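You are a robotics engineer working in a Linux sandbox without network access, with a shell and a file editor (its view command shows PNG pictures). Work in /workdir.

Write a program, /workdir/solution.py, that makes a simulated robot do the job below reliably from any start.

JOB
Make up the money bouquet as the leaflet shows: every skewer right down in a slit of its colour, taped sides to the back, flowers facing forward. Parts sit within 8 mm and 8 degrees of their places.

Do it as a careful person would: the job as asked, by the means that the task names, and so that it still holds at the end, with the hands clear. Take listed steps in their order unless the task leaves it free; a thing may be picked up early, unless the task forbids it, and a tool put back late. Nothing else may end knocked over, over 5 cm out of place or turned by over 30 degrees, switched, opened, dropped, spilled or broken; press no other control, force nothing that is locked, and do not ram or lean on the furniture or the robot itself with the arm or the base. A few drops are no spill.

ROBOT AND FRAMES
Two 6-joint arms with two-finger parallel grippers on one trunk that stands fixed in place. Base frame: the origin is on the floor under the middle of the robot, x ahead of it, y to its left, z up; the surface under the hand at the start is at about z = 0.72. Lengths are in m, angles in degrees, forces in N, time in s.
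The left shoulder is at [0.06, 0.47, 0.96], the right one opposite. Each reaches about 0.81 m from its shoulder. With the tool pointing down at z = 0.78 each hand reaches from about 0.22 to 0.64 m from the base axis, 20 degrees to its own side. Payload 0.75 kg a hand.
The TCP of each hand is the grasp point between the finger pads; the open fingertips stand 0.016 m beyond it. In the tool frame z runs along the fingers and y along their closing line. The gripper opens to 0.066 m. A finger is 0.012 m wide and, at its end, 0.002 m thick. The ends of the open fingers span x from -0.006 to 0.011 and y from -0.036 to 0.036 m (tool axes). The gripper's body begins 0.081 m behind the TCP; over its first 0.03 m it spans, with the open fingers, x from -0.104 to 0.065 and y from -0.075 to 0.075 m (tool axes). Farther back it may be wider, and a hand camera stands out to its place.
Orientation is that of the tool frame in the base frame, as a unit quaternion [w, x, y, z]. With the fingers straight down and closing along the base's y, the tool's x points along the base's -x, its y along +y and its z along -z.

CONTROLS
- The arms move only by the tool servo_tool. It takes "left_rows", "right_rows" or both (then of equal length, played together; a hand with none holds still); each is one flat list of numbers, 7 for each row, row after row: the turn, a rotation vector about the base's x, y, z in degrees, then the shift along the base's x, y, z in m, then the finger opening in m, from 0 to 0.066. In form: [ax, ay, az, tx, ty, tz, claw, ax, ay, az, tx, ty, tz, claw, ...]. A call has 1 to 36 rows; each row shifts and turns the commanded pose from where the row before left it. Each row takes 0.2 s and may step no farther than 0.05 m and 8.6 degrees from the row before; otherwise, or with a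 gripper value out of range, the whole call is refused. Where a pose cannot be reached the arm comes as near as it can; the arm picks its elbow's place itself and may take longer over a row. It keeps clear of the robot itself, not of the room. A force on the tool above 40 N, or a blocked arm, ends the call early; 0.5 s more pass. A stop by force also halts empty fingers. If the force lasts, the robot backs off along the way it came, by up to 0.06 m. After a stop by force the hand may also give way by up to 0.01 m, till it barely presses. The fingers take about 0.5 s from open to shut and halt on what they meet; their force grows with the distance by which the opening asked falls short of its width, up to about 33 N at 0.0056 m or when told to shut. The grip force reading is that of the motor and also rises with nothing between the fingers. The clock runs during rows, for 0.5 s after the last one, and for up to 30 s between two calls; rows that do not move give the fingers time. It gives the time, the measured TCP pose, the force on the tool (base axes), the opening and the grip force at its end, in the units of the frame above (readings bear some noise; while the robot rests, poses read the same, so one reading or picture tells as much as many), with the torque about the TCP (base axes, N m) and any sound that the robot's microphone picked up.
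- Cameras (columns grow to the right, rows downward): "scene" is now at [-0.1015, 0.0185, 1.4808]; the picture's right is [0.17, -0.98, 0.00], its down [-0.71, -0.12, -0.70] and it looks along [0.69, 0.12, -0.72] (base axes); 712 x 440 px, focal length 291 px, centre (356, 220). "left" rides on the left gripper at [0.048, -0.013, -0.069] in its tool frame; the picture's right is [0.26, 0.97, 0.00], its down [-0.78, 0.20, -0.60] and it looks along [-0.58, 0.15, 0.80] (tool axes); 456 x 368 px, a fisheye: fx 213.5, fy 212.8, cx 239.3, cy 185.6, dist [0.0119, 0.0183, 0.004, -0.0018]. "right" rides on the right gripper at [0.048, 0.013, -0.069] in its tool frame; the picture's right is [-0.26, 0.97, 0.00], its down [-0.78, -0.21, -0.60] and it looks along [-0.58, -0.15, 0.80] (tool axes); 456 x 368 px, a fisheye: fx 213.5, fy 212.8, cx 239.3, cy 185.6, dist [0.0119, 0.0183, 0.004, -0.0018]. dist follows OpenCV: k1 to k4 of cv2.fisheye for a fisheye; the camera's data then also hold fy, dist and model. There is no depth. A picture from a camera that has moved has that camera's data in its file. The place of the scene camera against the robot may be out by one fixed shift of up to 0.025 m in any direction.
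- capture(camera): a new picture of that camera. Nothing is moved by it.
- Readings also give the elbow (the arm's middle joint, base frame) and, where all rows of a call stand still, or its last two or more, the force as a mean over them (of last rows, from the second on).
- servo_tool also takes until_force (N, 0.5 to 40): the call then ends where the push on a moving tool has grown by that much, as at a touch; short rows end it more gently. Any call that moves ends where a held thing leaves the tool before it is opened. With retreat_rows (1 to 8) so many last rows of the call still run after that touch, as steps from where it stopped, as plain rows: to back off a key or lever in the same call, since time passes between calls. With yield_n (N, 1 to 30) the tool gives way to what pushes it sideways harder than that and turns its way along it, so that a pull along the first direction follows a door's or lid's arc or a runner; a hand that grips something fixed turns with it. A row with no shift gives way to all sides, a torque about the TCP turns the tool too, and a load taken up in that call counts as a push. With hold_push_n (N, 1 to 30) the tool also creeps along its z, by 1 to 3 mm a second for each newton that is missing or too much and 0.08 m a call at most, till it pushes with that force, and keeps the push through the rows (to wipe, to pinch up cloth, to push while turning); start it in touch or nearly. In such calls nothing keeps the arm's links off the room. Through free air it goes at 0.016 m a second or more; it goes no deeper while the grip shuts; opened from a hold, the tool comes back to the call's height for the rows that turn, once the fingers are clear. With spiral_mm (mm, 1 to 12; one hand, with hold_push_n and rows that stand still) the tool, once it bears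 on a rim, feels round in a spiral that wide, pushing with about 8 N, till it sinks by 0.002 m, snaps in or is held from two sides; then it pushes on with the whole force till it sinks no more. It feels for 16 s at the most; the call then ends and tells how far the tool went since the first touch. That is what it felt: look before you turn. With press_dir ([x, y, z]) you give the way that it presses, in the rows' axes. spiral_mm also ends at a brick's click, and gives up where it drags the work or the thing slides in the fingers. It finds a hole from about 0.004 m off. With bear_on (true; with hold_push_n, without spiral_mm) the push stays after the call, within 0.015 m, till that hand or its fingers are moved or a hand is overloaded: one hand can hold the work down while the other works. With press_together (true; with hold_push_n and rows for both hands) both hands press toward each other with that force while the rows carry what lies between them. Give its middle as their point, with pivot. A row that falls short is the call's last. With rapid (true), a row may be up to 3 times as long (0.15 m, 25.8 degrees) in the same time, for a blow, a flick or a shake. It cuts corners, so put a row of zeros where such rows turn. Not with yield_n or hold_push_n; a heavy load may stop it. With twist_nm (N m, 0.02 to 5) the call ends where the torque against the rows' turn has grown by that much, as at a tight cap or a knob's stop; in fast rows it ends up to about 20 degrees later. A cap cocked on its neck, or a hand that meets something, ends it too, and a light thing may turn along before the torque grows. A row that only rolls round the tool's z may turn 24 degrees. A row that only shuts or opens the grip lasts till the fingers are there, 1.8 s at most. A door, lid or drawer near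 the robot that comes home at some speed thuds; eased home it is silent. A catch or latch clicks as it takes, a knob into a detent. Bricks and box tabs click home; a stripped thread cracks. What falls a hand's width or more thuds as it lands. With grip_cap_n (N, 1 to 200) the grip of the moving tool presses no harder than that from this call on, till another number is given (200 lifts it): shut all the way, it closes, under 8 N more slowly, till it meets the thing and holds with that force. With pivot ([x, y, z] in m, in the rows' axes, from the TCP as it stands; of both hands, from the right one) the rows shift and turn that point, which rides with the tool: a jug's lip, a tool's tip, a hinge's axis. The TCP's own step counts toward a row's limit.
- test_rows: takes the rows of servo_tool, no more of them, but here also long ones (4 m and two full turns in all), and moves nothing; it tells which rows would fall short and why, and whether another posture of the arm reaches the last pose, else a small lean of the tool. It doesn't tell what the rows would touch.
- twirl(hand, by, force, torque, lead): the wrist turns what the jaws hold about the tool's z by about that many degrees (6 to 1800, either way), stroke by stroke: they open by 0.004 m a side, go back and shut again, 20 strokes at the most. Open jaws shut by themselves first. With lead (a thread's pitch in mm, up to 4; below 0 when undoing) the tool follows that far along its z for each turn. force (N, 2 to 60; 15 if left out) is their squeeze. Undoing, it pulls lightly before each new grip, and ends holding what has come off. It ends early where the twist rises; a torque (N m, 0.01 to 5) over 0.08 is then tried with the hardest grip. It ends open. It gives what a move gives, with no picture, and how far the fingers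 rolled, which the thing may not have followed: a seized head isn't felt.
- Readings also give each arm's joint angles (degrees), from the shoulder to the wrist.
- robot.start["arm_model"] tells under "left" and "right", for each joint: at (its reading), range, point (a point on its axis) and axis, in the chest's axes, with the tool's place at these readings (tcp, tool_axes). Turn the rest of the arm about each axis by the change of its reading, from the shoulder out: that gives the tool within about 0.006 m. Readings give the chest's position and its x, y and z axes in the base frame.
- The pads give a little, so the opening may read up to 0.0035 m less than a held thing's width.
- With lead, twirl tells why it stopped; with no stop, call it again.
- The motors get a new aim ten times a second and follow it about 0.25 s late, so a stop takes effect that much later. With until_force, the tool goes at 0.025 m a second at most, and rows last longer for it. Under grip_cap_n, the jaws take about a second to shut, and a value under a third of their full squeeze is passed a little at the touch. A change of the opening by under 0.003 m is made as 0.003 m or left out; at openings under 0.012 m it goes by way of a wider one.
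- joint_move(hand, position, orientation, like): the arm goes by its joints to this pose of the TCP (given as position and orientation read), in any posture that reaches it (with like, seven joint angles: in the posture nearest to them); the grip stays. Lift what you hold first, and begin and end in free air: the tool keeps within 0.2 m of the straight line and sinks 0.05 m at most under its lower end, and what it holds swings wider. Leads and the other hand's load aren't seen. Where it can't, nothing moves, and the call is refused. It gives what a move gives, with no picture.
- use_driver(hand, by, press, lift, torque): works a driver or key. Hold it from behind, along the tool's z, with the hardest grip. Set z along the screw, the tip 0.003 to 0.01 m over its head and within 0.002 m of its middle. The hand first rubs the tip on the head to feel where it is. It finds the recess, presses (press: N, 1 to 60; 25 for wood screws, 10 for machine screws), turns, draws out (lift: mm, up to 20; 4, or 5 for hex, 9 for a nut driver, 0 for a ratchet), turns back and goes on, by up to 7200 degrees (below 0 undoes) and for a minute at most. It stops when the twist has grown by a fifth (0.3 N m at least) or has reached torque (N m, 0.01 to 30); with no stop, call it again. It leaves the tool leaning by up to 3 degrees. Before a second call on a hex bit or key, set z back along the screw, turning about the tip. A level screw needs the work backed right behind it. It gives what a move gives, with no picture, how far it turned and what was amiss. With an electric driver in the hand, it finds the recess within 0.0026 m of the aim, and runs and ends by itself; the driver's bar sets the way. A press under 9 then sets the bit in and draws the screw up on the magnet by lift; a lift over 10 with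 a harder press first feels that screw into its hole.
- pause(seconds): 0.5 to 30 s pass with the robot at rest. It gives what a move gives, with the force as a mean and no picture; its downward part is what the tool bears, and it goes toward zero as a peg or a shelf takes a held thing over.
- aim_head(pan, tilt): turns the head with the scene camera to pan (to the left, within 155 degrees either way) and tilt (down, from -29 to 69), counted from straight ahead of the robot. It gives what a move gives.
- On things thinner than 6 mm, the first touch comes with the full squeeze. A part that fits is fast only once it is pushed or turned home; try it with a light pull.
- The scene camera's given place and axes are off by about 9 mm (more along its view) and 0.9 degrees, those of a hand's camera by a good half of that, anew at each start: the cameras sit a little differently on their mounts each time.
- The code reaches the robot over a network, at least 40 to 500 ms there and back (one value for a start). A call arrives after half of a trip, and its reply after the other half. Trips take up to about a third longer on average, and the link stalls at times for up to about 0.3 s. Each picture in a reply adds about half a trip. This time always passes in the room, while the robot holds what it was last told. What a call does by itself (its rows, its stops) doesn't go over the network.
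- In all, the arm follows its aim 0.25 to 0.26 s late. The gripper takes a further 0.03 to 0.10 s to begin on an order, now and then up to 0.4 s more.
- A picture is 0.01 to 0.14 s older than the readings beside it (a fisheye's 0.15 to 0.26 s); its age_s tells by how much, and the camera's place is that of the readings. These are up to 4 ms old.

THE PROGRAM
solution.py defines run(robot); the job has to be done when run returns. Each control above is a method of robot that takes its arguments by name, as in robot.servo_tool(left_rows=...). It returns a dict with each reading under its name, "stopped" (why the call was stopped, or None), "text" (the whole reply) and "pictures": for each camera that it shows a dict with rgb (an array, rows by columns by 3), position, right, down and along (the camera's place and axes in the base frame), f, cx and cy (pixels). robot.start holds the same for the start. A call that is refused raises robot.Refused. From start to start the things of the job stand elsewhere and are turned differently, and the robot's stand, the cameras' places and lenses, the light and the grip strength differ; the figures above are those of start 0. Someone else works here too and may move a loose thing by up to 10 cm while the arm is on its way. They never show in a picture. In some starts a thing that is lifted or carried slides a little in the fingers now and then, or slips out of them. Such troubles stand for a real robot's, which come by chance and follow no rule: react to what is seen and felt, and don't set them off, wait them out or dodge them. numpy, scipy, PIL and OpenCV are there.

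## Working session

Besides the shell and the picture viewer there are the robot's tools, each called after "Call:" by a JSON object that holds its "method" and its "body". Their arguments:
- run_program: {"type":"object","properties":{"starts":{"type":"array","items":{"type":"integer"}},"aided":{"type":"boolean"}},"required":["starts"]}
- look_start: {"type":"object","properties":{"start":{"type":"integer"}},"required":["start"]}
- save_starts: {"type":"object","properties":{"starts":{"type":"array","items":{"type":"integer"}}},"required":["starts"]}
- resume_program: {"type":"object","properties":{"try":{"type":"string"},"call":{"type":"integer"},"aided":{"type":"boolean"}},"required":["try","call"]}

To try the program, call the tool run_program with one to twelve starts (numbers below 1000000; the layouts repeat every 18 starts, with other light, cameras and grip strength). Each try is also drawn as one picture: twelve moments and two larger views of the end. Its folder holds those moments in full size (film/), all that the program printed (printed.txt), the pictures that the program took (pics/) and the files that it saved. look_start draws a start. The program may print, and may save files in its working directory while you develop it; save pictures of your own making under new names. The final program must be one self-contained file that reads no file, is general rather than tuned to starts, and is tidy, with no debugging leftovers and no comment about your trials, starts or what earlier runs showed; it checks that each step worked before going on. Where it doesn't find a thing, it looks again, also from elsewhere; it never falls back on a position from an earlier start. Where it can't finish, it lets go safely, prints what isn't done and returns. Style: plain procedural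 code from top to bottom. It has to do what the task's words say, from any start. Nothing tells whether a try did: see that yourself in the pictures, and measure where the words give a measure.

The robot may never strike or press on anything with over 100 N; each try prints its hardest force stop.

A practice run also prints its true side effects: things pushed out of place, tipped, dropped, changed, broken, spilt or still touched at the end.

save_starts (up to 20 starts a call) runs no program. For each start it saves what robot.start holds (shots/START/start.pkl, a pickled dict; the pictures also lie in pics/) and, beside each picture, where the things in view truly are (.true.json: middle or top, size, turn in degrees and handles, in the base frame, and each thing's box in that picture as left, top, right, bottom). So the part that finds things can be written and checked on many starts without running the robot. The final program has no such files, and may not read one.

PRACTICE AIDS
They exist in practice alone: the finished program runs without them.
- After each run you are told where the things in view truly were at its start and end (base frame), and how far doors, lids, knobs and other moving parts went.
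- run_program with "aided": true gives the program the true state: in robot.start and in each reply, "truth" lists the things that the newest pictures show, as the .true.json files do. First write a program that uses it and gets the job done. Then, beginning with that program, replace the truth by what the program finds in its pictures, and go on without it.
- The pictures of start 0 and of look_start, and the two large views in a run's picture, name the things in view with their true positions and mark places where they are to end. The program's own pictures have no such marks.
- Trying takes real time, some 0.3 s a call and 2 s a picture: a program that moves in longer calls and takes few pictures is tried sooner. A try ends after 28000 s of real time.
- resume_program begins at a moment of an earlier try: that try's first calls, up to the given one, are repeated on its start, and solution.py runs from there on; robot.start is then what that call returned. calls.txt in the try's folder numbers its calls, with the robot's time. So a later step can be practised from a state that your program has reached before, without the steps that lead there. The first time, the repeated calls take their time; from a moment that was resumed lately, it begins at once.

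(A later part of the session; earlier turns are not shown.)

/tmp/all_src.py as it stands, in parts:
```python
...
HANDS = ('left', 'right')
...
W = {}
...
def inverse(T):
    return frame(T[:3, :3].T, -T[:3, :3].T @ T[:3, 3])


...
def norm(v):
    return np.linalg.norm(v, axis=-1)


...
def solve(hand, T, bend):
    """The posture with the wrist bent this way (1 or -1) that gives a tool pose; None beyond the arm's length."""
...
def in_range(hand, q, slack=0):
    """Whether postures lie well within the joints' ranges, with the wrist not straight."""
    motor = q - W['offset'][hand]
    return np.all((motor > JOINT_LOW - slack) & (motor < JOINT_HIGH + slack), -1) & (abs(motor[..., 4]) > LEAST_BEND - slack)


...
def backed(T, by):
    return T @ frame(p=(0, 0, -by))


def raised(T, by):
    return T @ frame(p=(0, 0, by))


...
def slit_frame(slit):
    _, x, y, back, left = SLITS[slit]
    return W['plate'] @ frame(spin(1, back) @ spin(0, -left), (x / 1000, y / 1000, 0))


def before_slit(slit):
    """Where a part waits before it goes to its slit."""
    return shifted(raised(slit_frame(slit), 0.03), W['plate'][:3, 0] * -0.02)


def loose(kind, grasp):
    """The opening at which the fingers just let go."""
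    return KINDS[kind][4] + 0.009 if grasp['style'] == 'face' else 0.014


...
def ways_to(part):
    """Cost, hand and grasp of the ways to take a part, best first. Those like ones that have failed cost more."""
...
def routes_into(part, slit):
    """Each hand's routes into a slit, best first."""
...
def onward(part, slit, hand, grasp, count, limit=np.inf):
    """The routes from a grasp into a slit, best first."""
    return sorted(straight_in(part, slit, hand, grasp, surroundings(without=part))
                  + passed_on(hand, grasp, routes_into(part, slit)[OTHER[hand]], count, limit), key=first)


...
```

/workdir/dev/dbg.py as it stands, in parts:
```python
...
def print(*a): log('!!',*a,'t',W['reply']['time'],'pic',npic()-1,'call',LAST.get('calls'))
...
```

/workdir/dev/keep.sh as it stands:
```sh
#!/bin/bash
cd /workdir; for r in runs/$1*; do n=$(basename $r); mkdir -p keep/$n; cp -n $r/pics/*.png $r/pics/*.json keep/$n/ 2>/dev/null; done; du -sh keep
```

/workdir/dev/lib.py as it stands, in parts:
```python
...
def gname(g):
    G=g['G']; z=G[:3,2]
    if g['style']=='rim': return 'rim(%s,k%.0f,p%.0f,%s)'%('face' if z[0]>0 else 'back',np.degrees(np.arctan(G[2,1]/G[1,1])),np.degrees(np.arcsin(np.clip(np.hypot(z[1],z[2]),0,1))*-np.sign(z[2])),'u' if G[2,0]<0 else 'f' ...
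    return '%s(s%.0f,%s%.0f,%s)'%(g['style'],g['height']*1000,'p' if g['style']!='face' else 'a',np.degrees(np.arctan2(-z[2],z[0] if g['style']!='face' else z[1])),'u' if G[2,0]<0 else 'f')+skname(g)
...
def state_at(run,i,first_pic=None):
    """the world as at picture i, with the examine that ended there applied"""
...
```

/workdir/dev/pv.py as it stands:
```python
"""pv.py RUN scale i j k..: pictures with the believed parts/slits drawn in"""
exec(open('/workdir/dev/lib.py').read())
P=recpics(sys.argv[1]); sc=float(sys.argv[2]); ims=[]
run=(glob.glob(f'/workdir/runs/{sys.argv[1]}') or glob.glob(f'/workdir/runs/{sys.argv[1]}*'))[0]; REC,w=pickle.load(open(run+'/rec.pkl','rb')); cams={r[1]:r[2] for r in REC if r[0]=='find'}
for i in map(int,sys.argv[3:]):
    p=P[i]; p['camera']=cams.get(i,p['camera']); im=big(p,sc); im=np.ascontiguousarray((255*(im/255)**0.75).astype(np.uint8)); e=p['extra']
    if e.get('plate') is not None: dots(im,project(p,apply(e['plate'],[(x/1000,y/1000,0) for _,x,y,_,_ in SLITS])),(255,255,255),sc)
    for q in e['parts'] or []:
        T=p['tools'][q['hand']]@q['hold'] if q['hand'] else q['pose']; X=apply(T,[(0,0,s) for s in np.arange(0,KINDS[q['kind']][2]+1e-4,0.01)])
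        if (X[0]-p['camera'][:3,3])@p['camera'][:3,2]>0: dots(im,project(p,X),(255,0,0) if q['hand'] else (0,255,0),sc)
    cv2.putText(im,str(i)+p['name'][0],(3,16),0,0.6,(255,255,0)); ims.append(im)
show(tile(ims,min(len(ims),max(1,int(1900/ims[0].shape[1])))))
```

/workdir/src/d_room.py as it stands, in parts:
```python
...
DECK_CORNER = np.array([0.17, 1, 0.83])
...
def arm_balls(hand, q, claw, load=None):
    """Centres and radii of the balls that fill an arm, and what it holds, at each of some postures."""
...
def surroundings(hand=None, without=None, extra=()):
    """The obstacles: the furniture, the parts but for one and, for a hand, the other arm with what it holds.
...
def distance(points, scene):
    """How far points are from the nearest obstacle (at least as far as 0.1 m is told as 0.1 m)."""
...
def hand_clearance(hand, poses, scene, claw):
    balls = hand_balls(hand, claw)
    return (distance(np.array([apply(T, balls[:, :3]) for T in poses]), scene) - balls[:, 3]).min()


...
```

```bash
cd /workdir && bash dev/keep.sh 039 && for s in 61 62 63 64 65 66 67 68 69 70 71 78; do echo "== $s refused $(grep -c REFUSED runs/039_start$s/log.txt)"; grep -E "^DROP|^!!|FAILED|STOPPED|Trace" runs/039_start$s/log.txt | cut -c1-150 | head -24; done
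```

```text
1.4G	keep
== 61 refused 0
DROP greeting front(s57,p35,u) tip [ -71.9 -300.3    4.8] top [ -73.1 -297.9  136.8]
!! blue slit: it has slipped out of the fingers t 2028.6 pic 149 call 998
!! blue slit: it is not where it was t 2222.3 pic 172 call 1093
!! blue slit: there is no way to pick it up t 2307.9 pic 184 call 1134
!! blue slit: it is not where it was t 2312.2 pic 184 call 1135
!! blue slit: there is no way to pick it up t 2509.8 pic 213 call 1238
!! blue slit: it is not where it was t 2547.9 pic 217 call 1254
!! blue slit: it is not where it was t 2794.9 pic 243 call 1368
!! blue slit: it is not where it was t 2952.9 pic 263 call 1448
SLIT 9 FAILED
!! blue slit: there is no way to pick it up t 3052.5 pic 275 call 1493
!! blue slit: there is no way to pick it up t 3084.6 pic 280 call 1510
!! blue slit: there is no way to pick it up t 3113.7 pic 285 call 1524
!! blue slit: there is no way to pick it up t 3131.7 pic 290 call 1538
!! blue slit: there is no way to pick it up t 3165.6 pic 295 call 1552
!! blue slit: it is not where it was t 3208.1 pic 299 call 1569
!! blue slit: it is not where it was t 3293.9 pic 309 call 1606
!! blue slit: it is not where it was t 3365.3 pic 319 call 1648
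SLIT 9 FAILED
!! orange slit: no free way for the right arm t 3601.2 pic 337 call 1772
!! orange slit: no free way for the right arm t 3643.5 pic 341 call 1789
STOPPED 3706.6 servo_tool stopped in row 5 (right hand): the held thing left the tool; the commanded pose is now the measured one [] call 1827
!! orange slit: it has slipped out of the fingers t 3709.7 pic 345 call 1830
!! orange slit: no free way for the right arm t 3801.6 pic 354 call 1865
== 62 refused 2
DROP note front(s54,p40,u) tip [28.1 23.7  6.4] top [ 81.   89.3 237.5]
!! pink slit: it has slipped out of the fingers t 803.3 pic 63 call 364
SLIT 1 FAILED
!! pink slit: the fingers closed on nothing t 2331.2 pic 148 call 1069
SLIT 1 FAILED
!! pink slit: there is no way to pick it up t 3881.3 pic 228 call 1769
!! pink slit: it is no longer in the hand t 4076.8 pic 248 call 1856
STOPPED 4285.9 servo_tool stopped in row 5 (left hand): the held thing left the tool; the commanded pose is now the measured one [] call 1953
!! pink slit: it has slipped out of the fingers t 4289.2 pic 271 call 1956
STOPPED 4362.1 servo_tool stopped in row 15 (left hand): the arm was blocked; the commanded pose is now the measured one [] call 1984
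STOPPED 4364.7 servo_tool stopped in row 6 (left hand): the force on the tool passed its limit at 42 N (the readings are from after the stop); the com
STOPPED 4381.0 servo_tool stopped in row 9 (left hand): the held thing left the tool; the commanded pose is now the measured one [] call 1994
STOPPED 4386.9 servo_tool stopped in row 9 (left hand): the arm was blocked (hand on something outside); the commanded pose is now the measured one []
!! pink slit: it is no longer in the hand t 4878.5 pic 336 call 2217
STOPPED 4930.2 servo_tool stopped in row 6 (left hand): the force on the tool passed its limit at 50 N (the readings are from after the stop); the com
STOPPED 4937.7 servo_tool stopped in row 1 (left hand): the force on the tool passed its limit at 45 N (the readings are from after the stop); the com
STOPPED 4973.7 servo_tool stopped in row 13 (left hand): the force on the tool passed its limit at 43 N (the readings are from after the stop); the co
!! pink slit: there is no way to pick it up t 5142.8 pic 364 call 2331
STOPPED 5163.1 servo_tool stopped in row 25 (left hand): the force on the tool passed its limit at 45 N (the readings are from after the stop); the co
STOPPED 5168.7 servo_tool stopped in row 9 (left hand): the force on the tool passed its limit at 54 N (the readings are from after the stop); the com
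STOPPED 5176.8 servo_tool stopped in row 11 (left hand): the force on the tool passed its limit at 45 N (the readings are from after the stop); the co
!! pink slit: there is no way to pick it up t 5204.1 pic 369 call 2356
!! pink slit: no free way for the left arm t 5270.8 pic 371 call 2382
!! pink slit: it is not seen in its slit t 5389.1 pic 382 call 2448
== 63 refused 0
DROP note edge(s22,p-140,u) tip [-207.6 -112.8   72.8] top [-131.7  120.4   91.8]
!! pink slit: it has slipped out of the fingers t 652.5 pic 46 call 259
!! pink slit: the slit is out of reach t 1165.9 pic 83 call 536
!! black slit: no free way for the left arm t 2184.1 pic 140 call 1024
!! black slit: no free way for the left arm t 2193.2 pic 140 call 1025
!! red slit: there is no way to pick it up t 2413.9 pic 152 call 1122
!! red slit: there is no way to pick it up t 2426.7 pic 154 call 1127
!! red slit: there is no way to pick it up t 2437.0 pic 156 call 1132
!! red slit: there is no way to pick it up t 2449.9 pic 158 call 1137
!! red slit: there is no way to pick it up t 2465.2 pic 160 call 1143
!! red slit: there is no way to pick it up t 2482.1 pic 162 call 1149
!! red slit: there is no way to pick it up t 2496.6 pic 164 call 1154
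!! red slit: there is no way to pick it up t 2512.5 pic 166 call 1160
SLIT 10 FAILED
!! red slit: there is no way to pick it up t 2540.6 pic 168 call 1169
!! red slit: there is no way to pick it up t 2557.6 pic 170 call 1175
!! red slit: there is no way to pick it up t 2573.5 pic 172 call 1182
!! red slit: there is no way to pick it up t 2591.2 pic 174 call 1188
!! red slit: there is no way to pick it up t 2608.0 pic 176 call 1194
!! red slit: there is no way to pick it up t 2626.7 pic 178 call 1200
!! red slit: there is no way to pick it up t 2644.6 pic 180 call 1206
!! red slit: there is no way to pick it up t 2657.6 pic 182 call 1211
SLIT 10 FAILED
!! orange slit: the slit is out of reach t 2834.7 pic 189 call 1273
== 64 refused 0
DROP note face(s226,a75,u) tip [-230.6  143.4   31. ] top [-140.3  188.3  255.4]
!! pink slit: it has slipped out of the fingers t 504.5 pic 44 call 215
DROP wafers face(s156,a60,u) tip [-20.7 102.1 165.8] top [ -2.5 -57.3 265.7]
!! yellow slit: it has slipped out of the fingers t 1324.3 pic 103 call 672
!! the bouquet is made up t 2641.8 pic 187 call 1382
== 65 refused 0
!! the bouquet is made up t 2805.4 pic 190 call 1359
== 66 refused 0
!! pink slit: it has moved in the fingers t 879.7 pic 69 call 406
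STOPPED 956.3 servo_tool None ['row 1 (row 1: the arm would meet the other arm; short by 0.005 m and 1.0 degrees)'] call 449
STOPPED 958.4 servo_tool None ['row 2 (row 2: the arm would meet the other arm; short by 0.012 m and 1.0 degrees)'] call 451
!! purple slit: it has moved in the fingers t 1853.4 pic 140 call 891
!! red slit: there is no way to pick it up t 2240.6 pic 169 call 1100
!! red slit: there is no way to pick it up t 2267.7 pic 171 call 1107
!! red slit: there is no way to pick it up t 2281.9 pic 173 call 1115
!! red slit: there is no way to pick it up t 2292.8 pic 175 call 1122
!! red slit: there is no way to pick it up t 2305.4 pic 177 call 1129
!! red slit: there is no way to pick it up t 2319.5 pic 179 call 1136
!! red slit: there is no way to pick it up t 2335.0 pic 181 call 1143
!! red slit: there is no way to pick it up t 2350.2 pic 183 call 1152
SLIT 10 FAILED
!! red slit: there is no way to pick it up t 2378.8 pic 185 call 1163
!! red slit: there is no way to pick it up t 2395.3 pic 187 call 1169
!! red slit: there is no way to pick it up t 2409.6 pic 189 call 1177
!! red slit: there is no way to pick it up t 2424.5 pic 191 call 1184
!! red slit: there is no way to pick it up t 2438.4 pic 193 call 1191
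!! red slit: there is no way to pick it up t 2457.1 pic 195 call 1199
!! red slit: there is no way to pick it up t 2474.2 pic 197 call 1206
!! red slit: there is no way to pick it up t 2487.0 pic 199 call 1211
SLIT 10 FAILED
DROP orange daisy edge(s38,p160,f) tip [-85.9  52.4  87.8] top [-167.8   23.4  170.6]
!! orange slit: it has slipped out of the fingers t 2572.5 pic 202 call 1243
== 67 refused 0
DROP note face(s151,a150,u) tip [-94.2  68.9  61.5] top [-82.7 203.3 267.2]
!! pink slit: it has slipped out of the fingers t 1156.5 pic 81 call 533
DROP wafers face(s156,a60,u) tip [  84.9 -580.2  111. ] top [  26.1 -462.5  246.7]
!! yellow slit: it has slipped out of the fingers t 1435.3 pic 102 call 660
!! yellow slit: it is not where it was t 1552.8 pic 117 call 710
!! yellow slit: there is no way to pick it up t 1670.3 pic 128 call 755
!! yellow slit: there is no way to pick it up t 1719.9 pic 133 call 774
!! yellow slit: there is no way to pick it up t 1748.6 pic 138 call 788
!! yellow slit: there is no way to pick it up t 1780.9 pic 143 call 803
!! yellow slit: it is not where it was t 1811.0 pic 147 call 815
STOPPED 1965.1 servo_tool stopped in row 4 (right hand): the force on the tool passed its limit at 40 N (the readings are from after the stop); the co
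STOPPED 1969.0 servo_tool stopped in row 11 (right hand): the force on the tool passed its limit at 50 N (the readings are from after the stop); the c
STOPPED 1971.6 servo_tool stopped in row 4 (right hand): the held thing left the tool; the commanded pose is now the measured one [] call 887
!! yellow slit: it has slipped out of the fingers t 1975.0 pic 161 call 890
SLIT 5 FAILED
!! yellow slit: there is no way to pick it up t 2073.6 pic 173 call 933
!! yellow slit: there is no way to pick it up t 2107.2 pic 178 call 948
!! yellow slit: there is no way to pick it up t 2139.2 pic 183 call 962
!! yellow slit: there is no way to pick it up t 2173.8 pic 188 call 978
!! yellow slit: there is no way to pick it up t 2208.6 pic 193 call 994
STOPPED 2310.0 servo_tool stopped in row 7 (right hand): the held thing left the tool; the commanded pose is now the measured one [] call 1020
!! yellow slit: it has slipped out of the fingers t 2313.5 pic 195 call 1023
!! yellow slit: there is no way to pick it up t 2442.3 pic 209 call 1072
!! yellow slit: there is no way to pick it up t 2478.1 pic 214 call 1088
== 68 refused 0
DROP note face(s226,a150,f) tip [-90.5 221.7  39.7] top [-160.5  232.9  275.2]
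!! pink slit: it has slipped out of the fingers t 643.9 pic 51 call 288
!! pink slit: it has moved in the fingers t 887.4 pic 77 call 410
!! pink slit: the slit is out of reach t 1331.2 pic 105 call 642
DROP crackers front(s63,p25,u) tip [-44.7  90.1  93.7] top [-20.3 128.7 254.3]
!! green slit: it has slipped out of the fingers t 1896.7 pic 136 call 920
!! the bouquet is made up t 3014.8 pic 210 call 1487
== 69 refused 0
DROP sweet face(s152,a60,u) tip [-193.2  -59.4   12.3] top [-140.   -48.2  189.1]
!! purple slit: it has slipped out of the fingers t 1761.1 pic 114 call 783
!! the bouquet is made up t 2736.6 pic 181 call 1240
== 70 refused 1
DROP note face(s151,a150,u) tip [-39.2 183.8  59.5] top [-36.5 129.7 299.5]
!! pink slit: it has slipped out of the fingers t 1142.9 pic 76 call 502
!! red slit: it has moved in the fingers t 2533.8 pic 174 call 1140
!! red slit: the grasp is out of reach t 2584.1 pic 179 call 1157
STOPPED 2630.2 servo_tool stopped in row 2 (left hand): the held thing left the tool; the commanded pose is now the measured one [] call 1172
!! red slit: it has slipped out of the fingers t 2634.2 pic 181 call 1175
!! the bouquet is made up t 3236.3 pic 218 call 1433
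== 71 refused 0
STOPPED 460.0 servo_tool None ["row 36 (row 36: the arm would meet the robot's body; short by 0.004 m and 5.0 degrees)"] call 173
DROP note face(s226,a150,f) tip [-62.8 160.8 102.4] top [-189.4  251.8  292.7]
!! pink slit: it has slipped out of the fingers t 740.7 pic 51 call 298
!! pink slit: the fingers closed on nothing t 855.4 pic 61 call 358
!! green slit: no free way for the right arm t 1860.0 pic 119 call 831
DROP sweet face(s152,a60,u) tip [  49.7 -258.1   -4.9] top [  18.8 -219.   173.3]
!! purple slit: it has slipped out of the fingers t 2071.6 pic 128 call 919
!! the bouquet is made up t 3248.2 pic 207 call 1461
== 78 refused 1
DROP sweet face(s152,a60,u) tip [-131.   -50.3   67.5] top [ -52.4 -128.7  215.5]
!! purple slit: it has slipped out of the fingers t 1941.8 pic 109 call 782
STOPPED 2059.6 servo_tool None ["row 7 (row 7: the arm would meet the robot's body; short by 0.004 m and 0.0 degrees)"] call 830
!! purple slit: the fingers closed on nothing t 2060.8 pic 119 call 831
!! purple slit: the grasp is out of reach t 2152.3 pic 124 call 868
!! purple slit: the slit is out of reach t 2569.8 pic 158 call 1086
!! purple slit: the slit is out of reach t 2983.3 pic 193 call 1294
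!! purple slit: the slit is out of reach t 3274.5 pic 209 call 1460
!! purple slit: the slit is out of reach t 3564.6 pic 227 call 1608
!! purple slit: the slit is out of reach t 3877.3 pic 251 call 1757
SLIT 7 FAILED
DROP red daisy tips(s63,p170,f<0,0>) tip [  87.3 -284.3  163.8] top [  97.9 -395.9  121. ]
!! red slit: it has slipped out of the fingers t 4618.2 pic 293 call 2087
!! the red daisy is nowhere to be seen t 5032.0 pic 338 call 2258
SLIT 10 FAILED
!! the red daisy is nowhere to be seen t 5447.4 pic 380 call 2413
SLIT 10 FAILED
!! not done: the slits in red t 5670.9 pic 394 call 2504
```

```bash
cd /workdir && cat src/e_route.py; cat dev/lib.py; cat dev/lg.sh
```

```text
# ---------------------------------------------------------------- choosing grasps

POKE_GAP = 0.003


def stick_grasps(kind):
    """Ways to pinch a skewer's edges. Each has the tool's pose in the part's frame and the opening to come with."""
    found, own_body = [], obstacles(part_boxes(kind, np.eye(4))[1:])
    for count, height in enumerate(np.arange(KINDS[kind][2] - 0.012, 0.015, -0.0025)):
        for heading, pitch, roll in product((0, 180), range(-60, 61, 5), (0, 180)):
            front = heading == roll == 0 and 15 <= pitch <= 50 and height > 0.04 and (count < 10 or count % 2)
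            G = frame(aimed(heading, pitch, roll), (0, 0, height)) @ frame(p=(0, 0, -0.008))
            if (front or pitch % 20 == count % 4 == 0) and hand_clearance('left', [G], own_body, 0.006) > 0.002:
                found.append({'G': G, 'claw': 0.022, 'style': 'front' if front else 'edge', 'height': height})
    return found


def face_grasps(kind):
    """Ways to pinch a body's faces."""
    _, length, body, width, thickness = KINDS[kind]
    found, rim = [], 0.033 if kind in PACKETS else 0.02
    for height in np.linspace(length - rim, body + rim, int((length - body - 2 * rim + 0.04) / 0.045) + 1):
        for angle, roll in product(range(-30, 211, 15), (0, 180)):
            R = aimed(90, angle, roll)
            if abs(R[2, 2]) < 0.75 or height > length - 0.04:
                spot = STICK_HALF[0] - thickness / 2, -R[1, 2] * max(width / 2 - rim, 0), height
                found.append({'G': frame(R, spot) @ frame(p=(0, 0, -0.005)), 'claw': thickness + 0.022, 'style': 'face',
                              'height': height})
    return found


def tip_grasps(kind, heading):
    """Ways to pinch a lying skewer with the very fingertips. Some come askew: the pads then turn it square."""
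    found = []
    for height, pitch, roll in product(np.arange(0.015, KINDS[kind][2] - 0.016, 0.008), range(-50, 51, 10), (0, 180)):
        R, at = aimed(heading, pitch, roll), frame(p=(0, 0, height))
        corner = max([(x, 0, 0.016) for x in (-0.003, 0.01)], key=lambda end: (R @ end)[0] * np.sign(R[0, 2]))
        G = frame(R, np.array([STICK_HALF[0] * np.sign(R[0, 2]), 0, height]) - R @ corner)
        for slew, tilt in ((0, 0), (15, 0), (-15, 0), (32, 0), (-32, 0), (0, 18), (0, -18)):
            found.append({'G': G, 'claw': 0.022, 'style': 'tips', 'height': height,
                          'skew': at @ frame(spin(0, slew) @ spin(2, tilt)) @ inverse(at),
                          'cost': 2 - abs(R[0, 2]) + abs(slew) / 50 + abs(tilt) / 18})
    return found


def pokes(kind):
    """Ways to lay the nearly shut fingers across the top of a thick body, POKE_GAP above it."""
    found, length, body = [], KINDS[kind][1], obstacles(part_boxes(kind, np.eye(4)))
    for heading, pitch, roll in product(range(-40, 41, 20), (20, 35, 50), (0, 180)):
        G = frame(aimed(heading, pitch, roll), (0.002, 0, length + 0.03)) @ frame(p=(-0.0035, 0, -0.016))
        for _ in range(4):
            G = shifted(G, UP * (POKE_GAP - hand_clearance('left', [G], body, 0.004)))
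        found.append({'G': G, 'claw': 0.004, 'style': 'poke', 'height': length, 'cost': abs(heading) / 100 + abs(pitch - 35) / 100})
    return found


def squared_up(part, grasp):
    """A part's pose once a grasp has closed on it."""
    return pose_of(part) @ grasp.get('skew', np.eye(4))


def approach(grasp, T):
    """The direction in which the tool comes to pose T."""
    return {'tips': -UP, 'poke': -T[:3, :3] @ grasp['G'][2, :3]}.get(grasp['style'], T[:3, 2])


def backed(T, by):
    return T @ frame(p=(0, 0, -by))


def raised(T, by):
    return T @ frame(p=(0, 0, by))


def strain(hand, q):
    """How awkward a posture is: near the end of a joint's range, stretched, or with a nearly straight wrist."""
    motor = q - W['offset'][hand]
    slack = np.r_[motor - JOINT_LOW, JOINT_HIGH - motor, abs(motor[4]) - LEAST_BEND]
    return np.maximum(0.2 - slack, 0).sum() * 3 + max(0.8 - q[2], 0)


def manage(hand, poses, scene, claw, least):
    """The arm's best way through some tool poses: a cost and the first posture, or None."""
    ways = []
    for bend in (1, -1):
        path = []
        for T in poses:
            path.append(posture(hand, T, bend))
            if path[-1] is None:
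                break
        if path[-1] is not None and abs(np.diff(path, axis=0)).max(initial=0) < 1:
            room = clearance(hand, path, scene, claw).min()
            if room > least:
                ways.append((max(strain(hand, q) for q in path) + 0.002 / (room - least + 0.002), path[0]))
    return min(ways, key=first, default=None)


def first(entry):
    return entry[0]


def slit_frame(slit):
    _, x, y, back, left = SLITS[slit]
    return W['plate'] @ frame(spin(1, back) @ spin(0, -left), (x / 1000, y / 1000, 0))


def before_slit(slit):
    """Where a part waits before it goes to its slit."""
    return shifted(raised(slit_frame(slit), 0.03), W['plate'][:3, 0] * -0.02)


def loose(kind, grasp):
    """The opening at which the fingers just let go."""
    return KINDS[kind][4] + 0.009 if grasp['style'] == 'face' else 0.014


# A skewer that is held near its point finds its slit far more surely than one held by the body.
STYLE_COST = {'front': 0, 'edge': 0.6, 'tips': 3, 'face': 3}


def way_in(part, slit, hand, grasp, scene):
    """Cost, waiting posture and the depth to which this grasp can put the part into the slit; or None."""
    S, G, claw = slit_frame(slit), grasp['G'], loose(part['kind'], grasp)
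    room = 0.001 if grasp.get('real') else 0.004
    for depth in (0.035, 0.031, 0.027, 0.023, 0.02, 0.017)[:6 if grasp.get('real') else 5]:
        low = raised(S, -depth) @ G
        if hand_clearance(hand, [low, backed(low, 0.012), backed(low, 0.025)], scene, claw) > room:
            way = manage(hand, [before_slit(slit) @ G, S @ G, low, backed(low, 0.05)], scene, claw - 0.008, room - 0.003)
            return way and (way[0] + 35 * (0.035 - depth) + 5 * grasp['height'] + STYLE_COST[grasp['style']], way[1], depth)
    return None


def first_move(part):
    """The move once a part is taken: down its own slit, out of the rack along the skewer, else straight up."""
    if part['slit'] is not None:
        return part['pose'][:3, 2] * (part['sunk'] - SLIT_DEPTH - 0.002)
    return part['pose'][:3, 2] * (part['sunk'] + 0.018) if part['sunk'] else UP * 0.03


def way_to(part, hand, grasp, scene):
    """Cost and first posture of coming up to a standing or lying part by a grasp; or None."""
    from_above = grasp['style'] == 'tips'
    pose = shifted(squared_up(part, grasp), UP * 0.007 * from_above)
    T = pose @ grasp['G']
    poses = [shifted(T, -by * approach(grasp, T)) for by in (0.03 if from_above else 0.055, 0.022, 0)]
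    if hand_clearance(hand, poses[1:], scene, grasp['claw']) < 0.001:
        return None
    way = manage(hand, poses + [shifted(T, first_move(part))], scene, grasp['claw'], 0.001)
    if way and from_above:
        body = part_balls(part['kind'], pose)
        body = body[body[:, 3] > 0.003]
        return way[0] + 100 * max((body[:, 3] - distance(body[:, :3], scene)).max(), 0), way[1]
    return way


def ways_to(part):
    """Cost, hand and grasp of the ways to take a part, best first. Those like ones that have failed cost more."""
    kind, scene, ways = part['kind'], surroundings(without=part), []
    more = [] if part['sunk'] else tip_grasps(kind, 180 * (part['pose'][2, 0] > 0))
    more += pokes(kind) if part['slit'] is not None and KINDS[kind][4] > 0.01 else []
    for hand, grasp in product(HANDS, W['grasps'][kind] + more):
        way = way_to(part, hand, grasp, scene)
        if way:
            failed = sum(norm(gap(grasp['G'], tried['G']) * np.repeat([0.04, 1], 3)) < 0.02 for tried in part['tried'])
            ways.append((way[0] + 0.5 * failed + grasp.get('cost', 0), hand, grasp))
    return sorted(ways, key=first)


def hands_apart(giver, gives, takes):
    """The least gap between the hands while one grasp gives way to another."""
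    a, b = hand_balls(giver, gives['claw']), hand_balls(OTHER[giver], takes['claw'])
    return min((cdist(apply(backed(gives['G'], out), a[:, :3]), apply(backed(takes['G'], come), b[:, :3])) - a[:, 3:] - b[:, 3]).min()
               for out, come in ((0, 0), (0, 0.03), (0, 0.06), (0.03, 0), (0.06, 0)))


def meeting(part, giver, gives, takes, tries=250):
    """A place over the table to pass a part on: a cost, the part's pose, the giver's and the taker's posture."""
    taker, scene, best = OTHER[giver], surroundings(without=part), None
    balls, middle = part_balls(part['kind'], np.eye(4)), frame(p=(0, 0, -KINDS[part['kind']][1] / 2))
    for attempt in range(tries):
        if best and attempt % 2:
            H = best[1] @ nudge(RANDOM.normal(size=6) * np.repeat([0.15, 0.015], 3))
        else:
            hand, G = (giver, gives['G']) if attempt % 4 else (taker, takes['G'])
            R = aimed(-SIDE[hand] * RANDOM.uniform(0, 90), RANDOM.uniform(-10, 80), RANDOM.uniform(-180, 180)) @ G[:3, :3].T
            H = frame(R, RANDOM.uniform((0.27, -0.15, 0.87), (0.5, 0.15, 1.08))) @ middle
        give, take = H @ gives['G'], H @ takes['G']
        a = manage(giver, [give, backed(give, 0.06)], scene, gives['claw'], 0.02)
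        b = a and manage(taker, [backed(take, 0.06), take], scene, takes['claw'], 0.02)
        if not b or (distance(apply(H, balls[:, :3]), scene) - balls[:, 3]).min() < 0.025:
            continue
        centre = apply(inverse(W['plate']) @ H, -middle[:3, 3])
        cost = a[0] + b[0] + 3 * max(centre[2] - 0.1, 0) + 5 * max(-0.13 - centre[0], 0) + 0.2 * (1 - H[2, 2])
        if centre[0] > -0.175 and (best is None or cost < best[0]):
            arms = [arm_balls(hand, q, 0.04) for hand, q in ((giver, a[1]), (taker, posture(taker, take, np.sign(b[1][4]))))]
            gaps = cdist(arms[0][0][0], arms[1][0][0]) - arms[0][1][:, None] - arms[1][1]
            if min(gaps[:10].min(), gaps[:, :10].min()) > 0.03:
                best = cost, H, a[1], b[1]
    return best


# A route is a cost and a chain of grasps: the hands take turns, and the last grasp puts the part into its slit.
PASS_COST = 0.8


def straight_in(part, slit, hand, grasp, scene):
    """The route, if any, on which a hand keeps its grasp."""
    way = way_in(part, slit, hand, grasp, scene)
    return [(way[0], [grasp])] if way else []


def passed_on(hand, grasp, routes, count, limit=np.inf):
    """The first few routes on which a grasp gives way to one of these routes of the other hand."""
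    found = []
    for cost, chain in routes:
        if len(found) == count or cost + PASS_COST > limit:
            break
        apart = hands_apart(hand, grasp, chain[0])
        if apart > (0.004 if grasp.get('real') else 0.007):
            found.append((cost + PASS_COST + 0.003 / (apart - 0.002), [grasp] + chain))
    return found


def routes_into(part, slit):
    """Each hand's routes into a slit, best first."""
    if W.get('routes', [None])[0] != slit:
        scene, grasps = surroundings(without=part), W['grasps'][part['kind']]
        stages = [{hand: sorted(sum((straight_in(part, slit, hand, grasp, scene) for grasp in grasps), []), key=first)[:20]
                   for hand in HANDS}]
        for _ in range(2):
            stages.append({hand: sorted(sum((passed_on(hand, grasp, stages[-1][OTHER[hand]], 1) for grasp in grasps[::3]), []),
                                        key=first) for hand in HANDS})
        W['routes'] = slit, {hand: sorted(sum((stage[hand] for stage in stages), []), key=first) for hand in HANDS}
    return W['routes'][1]


def onward(part, slit, hand, grasp, count, limit=np.inf):
    """The routes from a grasp into a slit, best first."""
    return sorted(straight_in(part, slit, hand, grasp, surroundings(without=part))
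                  + passed_on(hand, grasp, routes_into(part, slit)[OTHER[hand]], count, limit), key=first)


def workable(part, hand, chain):
    """Whether there is a place for each passing on in a chain of grasps."""
    for gives, takes in zip(chain, chain[1:]):
        if not meeting(part, hand, gives, takes, 100):
            return False
        hand = OTHER[hand]
    return True


def best_pick(part, slit):
    """The cost, hand and chain of grasps with which to pick a part up for a slit; or None."""
    ways, options = ways_to(part), []
    for cost, hand, grasp in sorted(sum(([way for way in ways if way[1] == hand][:60] for hand in HANDS), []), key=first):
        limit = min(options, key=first, default=[np.inf])[0] + 1 - cost
        options += [(cost + more, hand, chain) for more, chain in onward(part, slit, hand, grasp, 4, limit)[:3]]
    return next((option for option in sorted(options, key=first)[:25] if workable(part, *option[1:])), None)
import sys,glob,json,pickle,time,os
_src=''.join(open(f).read() for f in sorted(glob.glob('/workdir/src/*.py')))
open('/tmp/all_src.py','w').write(_src)
exec(compile(_src,'/tmp/all_src.py','exec'))
from PIL import Image
np.set_printoptions(precision=2,suppress=True,linewidth=200)
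def load(path):
    path=path.replace('.png','').replace('.json','')
    c=json.load(open(path+'.json')); c={k:(np.array(v) if isinstance(v,list) else v) for k,v in c.items()}
    c['rgb']=np.array(Image.open(path+'.png').convert('RGB')); c['image']=c['rgb'].astype(np.float32); c['camera']=given_camera(c); c['file']=path; return c
def show(im,scale=1,out='/workdir/pics/z.png'):
    im=np.clip(im,0,255).astype(np.uint8)
    if scale!=1: im=cv2.resize(im,None,fx=scale,fy=scale,interpolation=cv2.INTER_CUBIC)
    Image.fromarray(im).save(out)
def tile(ims,cols):
    h=max(i.shape[0] for i in ims); w=max(i.shape[1] for i in ims); M=np.zeros((h*((len(ims)+cols-1)//cols),w*cols,3),np.uint8)
    for k,i in enumerate(ims):
        i=np.clip(i,0,255); i=np.dstack([i]*3) if i.ndim==2 else i
        M[(k//cols)*h:(k//cols)*h+i.shape[0],(k%cols)*w:(k%cols)*w+i.shape[1]]=i
    return M
def dots(im,uv,col,scale=1,r=1):
    for u in np.reshape(uv,(-1,2)):
        if np.all(abs(u)<3000): cv2.circle(im,tuple(np.round(((u+0.5)*scale-0.5)*16).astype(int)),r*16,col,-1,cv2.LINE_AA,4)
def big(pic,scale): return cv2.resize(pic['rgb'],None,fx=scale,fy=scale,interpolation=cv2.INTER_CUBIC)
def runlog(run):
    """(pic file, last reply) pairs from an xlib log"""
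    L=pickle.load(open(f'/workdir/runs/{run}/log.pkl','rb')); files=[f for f in sorted(glob.glob(f'/workdir/runs/{run}/pics/*.png')) if '/000_' not in f]
    out=[]; last=None
    for t,r in L:
        if t=='move': last=r
        if t.startswith('cap'): out.append((files[len(out)],last))
    return out
def fresh(start):
    s=pickle.load(open(f'/workdir/shots/{start}/start.pkl','rb'))
    W.update(offset={h:np.zeros(6) for h in HANDS},mount_error={h:np.zeros(6) for h in HANDS},views=[],last_seen={},shadows={},bound_for={h:[] for h in HANDS},mount={h:inverse(forward(h,read_joints(s,h)))@given_camera(s['pictures'][h]) for h in HANDS})
    return s
def recpics(run):
    """pictures of a dbg run, with calibrated cameras and both tool poses"""
    run=(glob.glob(f'/workdir/runs/{run}') or glob.glob(f'/workdir/runs/{run}*'))[0]; REC,w=pickle.load(open(run+'/rec.pkl','rb')); W.update(w); W.setdefault('unexplored',[])
    files=[f for f in sorted(glob.glob(run.replace('/runs/','/keep/')+'/*.png') or glob.glob(run+'/pics/*.png'),key=lambda f:int(f.split('/')[-1].split('_')[0])) if '/000_' not in f]; out=[]
    for f,r in zip(files,[r for r in REC if r[0]=='pic']):
        p=load(f); p['name']=r[1]; p['tools']=r[3]; p['extra']=r[4]
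        if r[2] is not None: p['camera']=r[2]
        elif r[1] in HANDS: p['camera']=r[3][r[1]]@camera_in_tool(r[1])
        p['open']=unhidden(p,r[3],r[4]['claws']) if r[1] in HANDS else np.ones(p['image'].shape[:2],np.float32)
        out.append(p)
    return out
def rectify(p,T,xr,yr,cell,tick=0.02):
    """plane z=0 of frame T; columns x, rows -y"""
    X,Y=np.meshgrid(np.arange(*xr,cell),np.arange(yr[1],yr[0],-cell)); im=sample(p['image'],project(p,apply(T,np.dstack([X,Y,0*X])))); im=np.ascontiguousarray((255*(np.clip(im,0,255)/255)**0.6).astype(np.uint8)); ov=im.copy()
    for x in np.arange(np.ceil(xr[0]/tick)*tick,xr[1],tick): u=int(round((x-xr[0])/cell)); cv2.line(ov,(u,0),(u,9999),(255,255,0) if abs(x)<1e-6 else (0,255,255),1); cv2.putText(im,'%d'%round(x*1000),(u+1,10),0,0.35,(255,0,0)); cv2.putText(ov,'%d'%round(x*1000),(u+1,10),0,0.35,(255,0,0))
    for y in np.arange(np.ceil(yr[0]/tick)*tick,yr[1],tick): v=int(round((yr[1]-y)/cell)); cv2.line(ov,(0,v),(9999,v),(255,255,0) if abs(y)<1e-6 else (0,255,255),1); cv2.putText(im,'%d'%round(y*1000),(1,v-1),0,0.35,(255,0,0)); cv2.putText(ov,'%d'%round(y*1000),(1,v-1),0,0.35,(255,0,0))
    return cv2.addWeighted(im,0.7,ov,0.3,0)
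NAMES={'banknote':'note','yellow w':'wafers','green cr':'crackers','purple sweet on':'sweet','black ow':'owl','blue gre':'greeting','red silk':'red daisy','orange s':'orange daisy'}
def truths(start):
    seen={}
    for f in glob.glob(f'/workdir/shots/{start}/pics/*.true.json'):
        t=json.load(open(f))
        for x in (t if isinstance(t,list) else t['things']): seen[x['name'],tuple(x['centre'])]=x
    return list(seen.values())
def true_part(t):
    kind=next((v for k,v in NAMES.items() if t['name'].startswith(k)),None)
    if not kind: return None
    _,L,b,w,th=KINDS[kind]
    R=spin(2,t['yaw']+90)@spin(1,-t['tilt'] if t['tilt']>30 else 0)
    return dict(kind=kind,hand=None,slit=None,tried=[],sunk=RACK_DEPTH*(t['tilt']<30),pose=frame(R,t['centre'])@frame(p=(th/2-0.0015,0,-L/2)))
def true_world(start):
    s=fresh(start); T=truths(start); f=next((t['centre'] for t in T if t['name'].startswith('wrapped')),None) or np.array(min((t['centre'] for t in T if 'note' in t['name']),key=first))+(0.193,-0.235,0)
    W['plate']=frame(p=(f[0]-0.049,f[1],0.8)); W['parts']=sorted([p for p in map(true_part,T) if p],key=lambda p:p['pose'][0,3]); P=W['plate']
    W['racks']=[box(P,(-0.162,-0.32,-0.1),(0.12,-0.205,-0.045)),box(P,(-0.162,0.215,-0.1),(0.12,0.3,-0.045))]; W['unexplored']=[box(P,(-0.25,0.37,-0.1),(0.3,1,0.06))]
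    W['motors']={h:read_joints(s,h) for h in HANDS}; W['reply']=s; return s
def gname(g):
    G=g['G']; z=G[:3,2]
    if g['style']=='rim': return 'rim(%s,k%.0f,p%.0f,%s)'%('face' if z[0]>0 else 'back',np.degrees(np.arctan(G[2,1]/G[1,1])),np.degrees(np.arcsin(np.clip(np.hypot(z[1],z[2]),0,1))*-np.sign(z[2])),'u' if G[2,0]<0 else 'f')
    return '%s(s%.0f,%s%.0f,%s)'%(g['style'],g['height']*1000,'p' if g['style']!='face' else 'a',np.degrees(np.arctan2(-z[2],z[0] if g['style']!='face' else z[1])),'u' if G[2,0]<0 else 'f')+skname(g)
def skname(g): return '' if 'skew' not in g else '<%.0f,%.0f>'%tuple(np.degrees(rotvec(g['skew'][:3,:3]))[[0,2]])

def true_parts(P):
    """true parts at the start, in the calibrated frame"""
    tr={}
    for p in P[::-1]:
        for t in p['extra'].get('truth') or []:
            if 'carton' not in t['name']: tr[t['name'],tuple(np.round(t['centre'],2)) if 'note' in t['name'] else 0]=t
    foot=[t for t in tr.values() if t['name'].startswith('wrapped')][0]['centre']; off=W['plate'][:3,3]-(foot[0]-0.049,foot[1],0.797)
    parts=[q for q in map(true_part,tr.values()) if q]
    for q in parts: q['pose']=shifted(q['pose'],off)
    return parts

def grasps(k): return stick_grasps(k)+face_grasps(k)

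def state_at(run,i,first_pic=None):
    """the world as at picture i, with the examine that ended there applied"""
    P=recpics(run); REC,w=pickle.load(open('/workdir/runs/%s/rec.pkl'%run,'rb')); e=P[i]['extra']
    W.update(parts=e['parts'],motors=e['motors'],plate=e['plate'],reply={h+'_opening':e['claws'][h] for h in HANDS},shadows={},bound_for={h:[] for h in HANDS}); W.pop('routes',None)
    W['grasps']={k:grasps(k) for k in KINDS}
    F=[r for r in REC if r[0]=='find' and (first_pic or i)<=r[1]<=i]; kind,G=F[-1][4],F[-1][3]
    part=min((q for q in e['parts'] if q['kind']==kind),key=lambda q:norm(pose_of(q)[:3,3]-G[:3,3]))
    set_pose(part,fit_stick(kind,G,[(r[2][:3,3],r[8]) for r in F if r[8]],F[-1][6]/3,F[-1][7]/3)[0])
    return part
#!/bin/bash
# lg.sh RUN from to : log between slits, shortened
awk -v a="slit $2 t" -v b="slit $3 t" 'index($0,"CHECK")&&index($0,b){exit} index($0,"CHECK")&&index($0,a){p=1} p' /workdir/runs/$1/log.txt | grep -v "^  jm\|^  add" | sed 's/np.float64//; s/true-est/Δ/; s/\[ */[/g; s/  */ /g; s/; the commanded pose is now the measured one//' | uniq | cut -c1-${4:-200}
```

```bash
cd /workdir && for s in 63 66; do grep -n -A7 "CHECK.*slit 10" runs/039_start$s/log.txt | head -10 | cut -c1-220; grep -E "^plate|^racks|add (red|orange)" runs/039_start$s/log.txt | cut -c1-200; done
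```

```text
242:CHECK 1113 slit 10 t 2391.5 real 1850 cpu 151 pic 151
243-  examine r True pic 151-152 rot [-0.6 -0.9] tip [ 2.2 -1.  -2.4] sd 0.3 0.6 32 true-est [0.2 1.4 3.4] tilt 90/90 yaw 176
244- PICK red daisy None
245-!! red slit: there is no way to pick it up t 2413.9 pic 152 call 1122
246-  examine r True pic 153-154 rot [-0. -0.] tip [ 0.1 -0.2 -0.5] sd 0.3 0.6 23 true-est [0.5 1.9 3.3] tilt 90/90 yaw 176
247- PICK red daisy None
248-!! red slit: there is no way to pick it up t 2426.7 pic 154 call 1127
249-  examine r True pic 155-156 rot [0.1 0.1] tip [ 0.6 -0.4 -0.5] sd 0.3 0.6 33 true-est [1.  2.3 2.6] tilt 90/90 yaw 176
--
268:CHECK 1161 slit 10 t 2520.5 real 1951 cpu 178 pic 167
plate [438.1  73.7 799.2] off [2.1 3.7 2.2] 20 offsets [ 1.1 -0.2  0.3 -4.2  0.1 -0.5] [ 0.8 -0.  -0.2 -2.1 -0.2  2.6]
  add red daisy [ -52.  -371.9  -33.6]
  add orange daisy [-158.5   -8.2  -63.6]
racks [-164.  212.  120.  304.] [-168. -324.  116. -204.]
228:CHECK 1092 slit 10 t 2221.4 real 1795 cpu 130 pic 168
229-  examine r True pic 168-169 rot [-0.  0.] tip [ 0.6 -1.  -1.7] sd 0.3 0.5 33 true-est [ 3.6 -1.8 -0.4] tilt 90/90 yaw -118
230- PICK red daisy None
231-!! red slit: there is no way to pick it up t 2240.6 pic 169 call 1100
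232-  examine r True pic 170-171 rot [-0.3 -0.2] tip [-0.1  0.5  0. ] sd 0.3 0.4 33 true-est [ 3.2 -2.5 -0. ] tilt 90/90 yaw -118
233- PICK red daisy None
234-!! red slit: there is no way to pick it up t 2267.7 pic 171 call 1107
235-  jm r True 1.2s [ -2.9  -1.1   4.8  -0.8 -12.3  19.8] err [ 0.1  0.9 -0.5  2.5  0.5 -2.9] None
--
257:CHECK 1153 slit 10 t 2359.3 real 1895 cpu 152 pic 184
plate [446.5  16.7 800.1] off [10.5 -3.3  3.1] 20 offsets [-0.7 -0.4  0.   1.8 -2.2  1.6] [-1.9 -0.3 -0.4  2.   1.6 -0.4]
  add red daisy [-94.5 -35.4 -62.4]
  add orange daisy [-83.1 -91.4 -63.4]
racks [-168.  212.  116.  304.] [-168. -328.  116. -204.]
  add orange daisy [-79.4  66.  -75.5]
  add orange daisy [-158.7   -0.1  -62.9]
  add orange daisy [-59.8  61.7 -61.6]
  add orange daisy [-59.3  58.6 -62.7]
```

```bash
cd /workdir && python3 dev/pv.py 039_start63 1.3 151 152 && cp pics/z.png pics/z1.png && python3 dev/pv.py 039_start66 1.3 168 169 && python3 -c "
from PIL import Image
a,b=Image.open('pics/z1.png'),Image.open('pics/z.png'); c=Image.new('RGB',(max(a.width,b.width),a.height+b.height)); c.paste(a,(0,0)); c.paste(b,(0,a.height)); c.save('pics/z.png')"
cat > dev/e1.py <<'EOF'
exec(open('/workdir/dev/lib.py').read())
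run,i,slit=sys.argv[1],int(sys.argv[2]),int(sys.argv[3])
part=state_at(run,i,i-1)
T=inverse(W['plate'])@part['pose']; print(T[:3,3]*1000,T[:3,2],T[:3,0])
ways=ways_to(part); print(len(ways))
for c,h,g in ways[:12]: print(round(c,2),h,gname(g),[(round(x,2),' > '.join(map(gname,ch[1:]))) for x,ch in onward(part,slit,h,g,4)[:2]])
R=routes_into(part,slit)
for h in HANDS: print(h,len(R[h]),[(round(x,2),' > '.join(map(gname,ch))) for x,ch in R[h][:3]])
EOF
export OPENBLAS_NUM_THREADS=1; python3 dev/e1.py 039_start63 152 10 & python3 dev/e1.py 039_start66 169 10 > /tmp/o2; wait; cat /tmp/o2
```

```text
[ -56.64 -373.71  -31.41] [ 0.07  1.   -0.  ] [-0.  0.  1.]
1055
0.07 right edge(s18,p-180,u) []
0.07 right edge(s18,p160,u) []
0.07 right edge(s18,p-160,u) []
0.08 right edge(s18,p-140,u) []
0.08 right edge(s18,p-120,u) []
0.09 right edge(s18,p160,f) []
0.09 right edge(s18,p-140,f) []
0.09 right edge(s18,p-180,f) []
0.09 right edge(s18,p-160,f) []
0.1 right edge(s28,p160,u) []
0.1 right edge(s28,p-180,u) []
0.11 right edge(s18,p140,f) []
left 0 []
right 0 []
[-93.03 -38.09 -61.87] [-0.89  0.45  0.  ] [ 0. -0.  1.]
462
0.25 left edge(s68,p-180,u) []
0.25 left edge(s58,p-180,u) []
0.25 left edge(s48,p-180,u) []
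0.25 right edge(s48,p-180,u) []
0.25 right edge(s38,p-180,u) []
0.26 right edge(s28,p-180,u) []
0.35 left edge(s58,p160,f) []
0.35 right edge(s58,p160,f) []
0.35 left edge(s48,p160,f) []
0.35 right edge(s48,p160,f) []
0.44 left edge(s28,p140,f) []
0.44 left edge(s18,p140,f) []
left 0 []
right 0 []
```

View /workdir/pics/z.png

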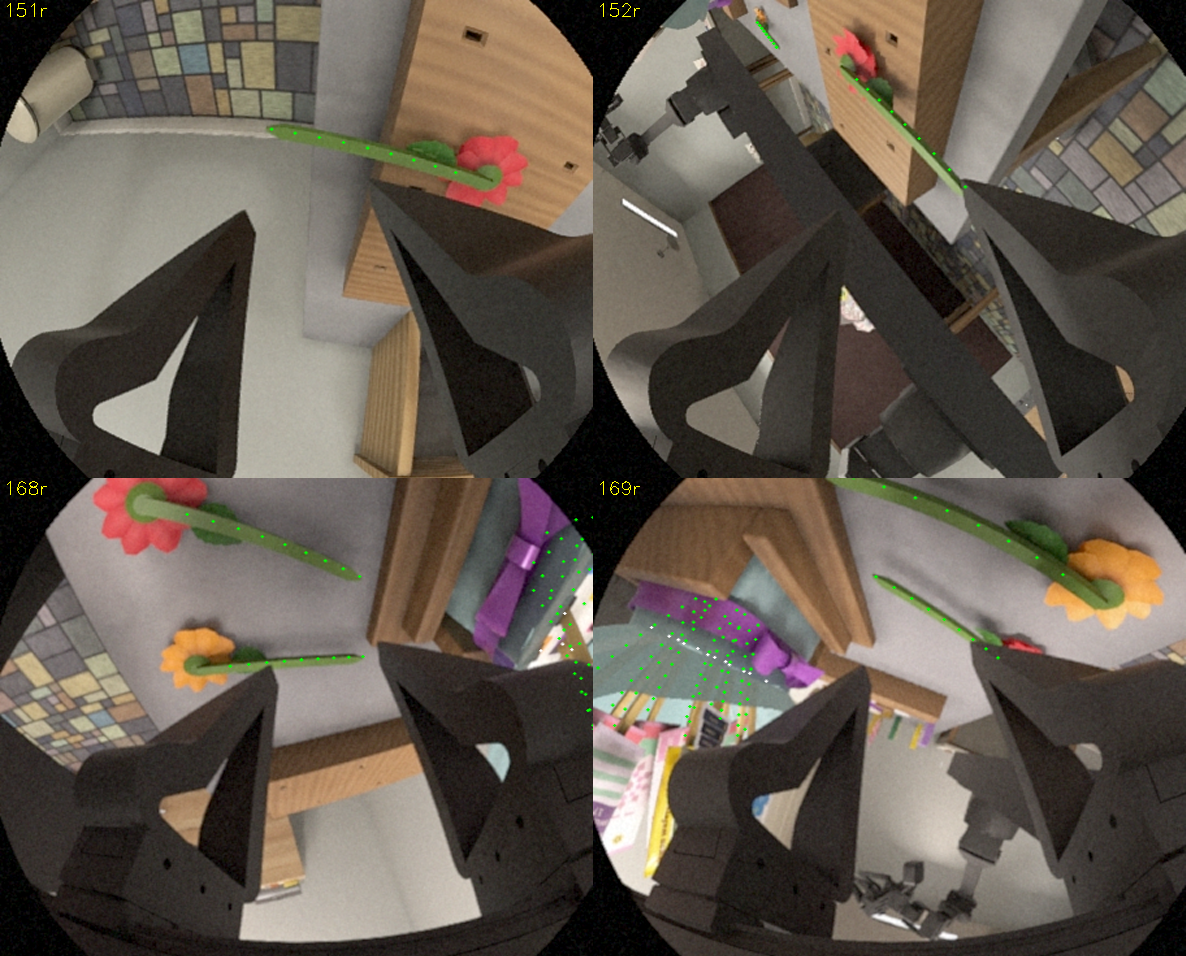

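```bash
cd /workdir && cat > dev/e2.py <<'EOF'
exec(open('/workdir/dev/lib.py').read())
run,i,slit=sys.argv[1],int(sys.argv[2]),int(sys.argv[3])
part=state_at(run,i,i-1); scene=surroundings(without=part); S=slit_frame(slit)
print([ (p['kind'],round(p['sunk']*1000,1)) for p in W['parts'] if p['slit'] is not None])
for hand in HANDS:
  for g in W['grasps'][part['kind']]:
    G,claw=g['G'],loose(part['kind'],g)
    for depth in (0.035, 0.031, 0.027, 0.023, 0.02):
        low = raised(S, -depth) @ G; hc=hand_clearance(hand, [low, backed(low, 0.012), backed(low, 0.025)], scene, claw)
        if hc > 0.003:
            poses=[before_slit(slit) @ G, S @ G, low, backed(low, 0.05)]
            for bend in (1,-1):
                qs=[solve(hand,T,bend) for T in poses]
                if any(q is None for q in qs): continue
                qs=np.array(qs); ok=in_range(hand,qs)
                c,r=arm_balls(hand,qs,claw); d=(distance(c,scene)-r).min(1)
                c2,r2=arm_balls(hand,qs-W['offset'][hand],claw); deck=(norm(np.maximum(c2-DECK_CORNER,0))-r2).min(1)
                if in_range(hand,qs,0.1).all(): print(hand,gname(g),depth,'hc %.1f'%(hc*1000),bend,ok.astype(int),'d',d*1000,'deck',deck*1000,'q5',np.degrees(qs[:,4]).round())
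            break
EOF
export OPENBLAS_NUM_THREADS=1; python3 dev/e2.py 039_start63 152 10 | head -40; python3 dev/e2.py 039_start66 169 10 | head -40
```

```text
[('note', np.float64(32.0)), ('note', np.float64(32.5)), ('note', np.float64(32.4)), ('crackers', np.float64(31.5)), ('sweet', np.float64(32.8)), ('note', np.float64(33.0)), ('wafers', np.float64(34.2)), ('greeting', np.float64(34.3)), ('owl', np.float64(33.8)), ('note', np.float64(33.0))]
[('note', np.float64(32.5)), ('note', np.float64(32.4)), ('note', np.float64(32.4)), ('note', np.float64(32.3)), ('note', np.float64(32.5)), ('crackers', np.float64(31.9)), ('sweet', np.float64(33.4)), ('greeting', np.float64(32.9)), ('wafers', np.float64(34.3)), ('owl', np.float64(34.0))]
left face(s100,a120,u) 0.02 hc 3.3 1 [1 1 1 1] d [38.19  8.98  3.34 24.82] deck [132.14 145.82 144.71 146.81] q5 [53. 53. 52. 56.]
left face(s100,a120,u) 0.02 hc 3.3 -1 [1 1 1 1] d [38.19  8.98  3.34 24.82] deck [133.17 148.43 146.99 149.13] q5 [-53. -53. -52. -56.]
```

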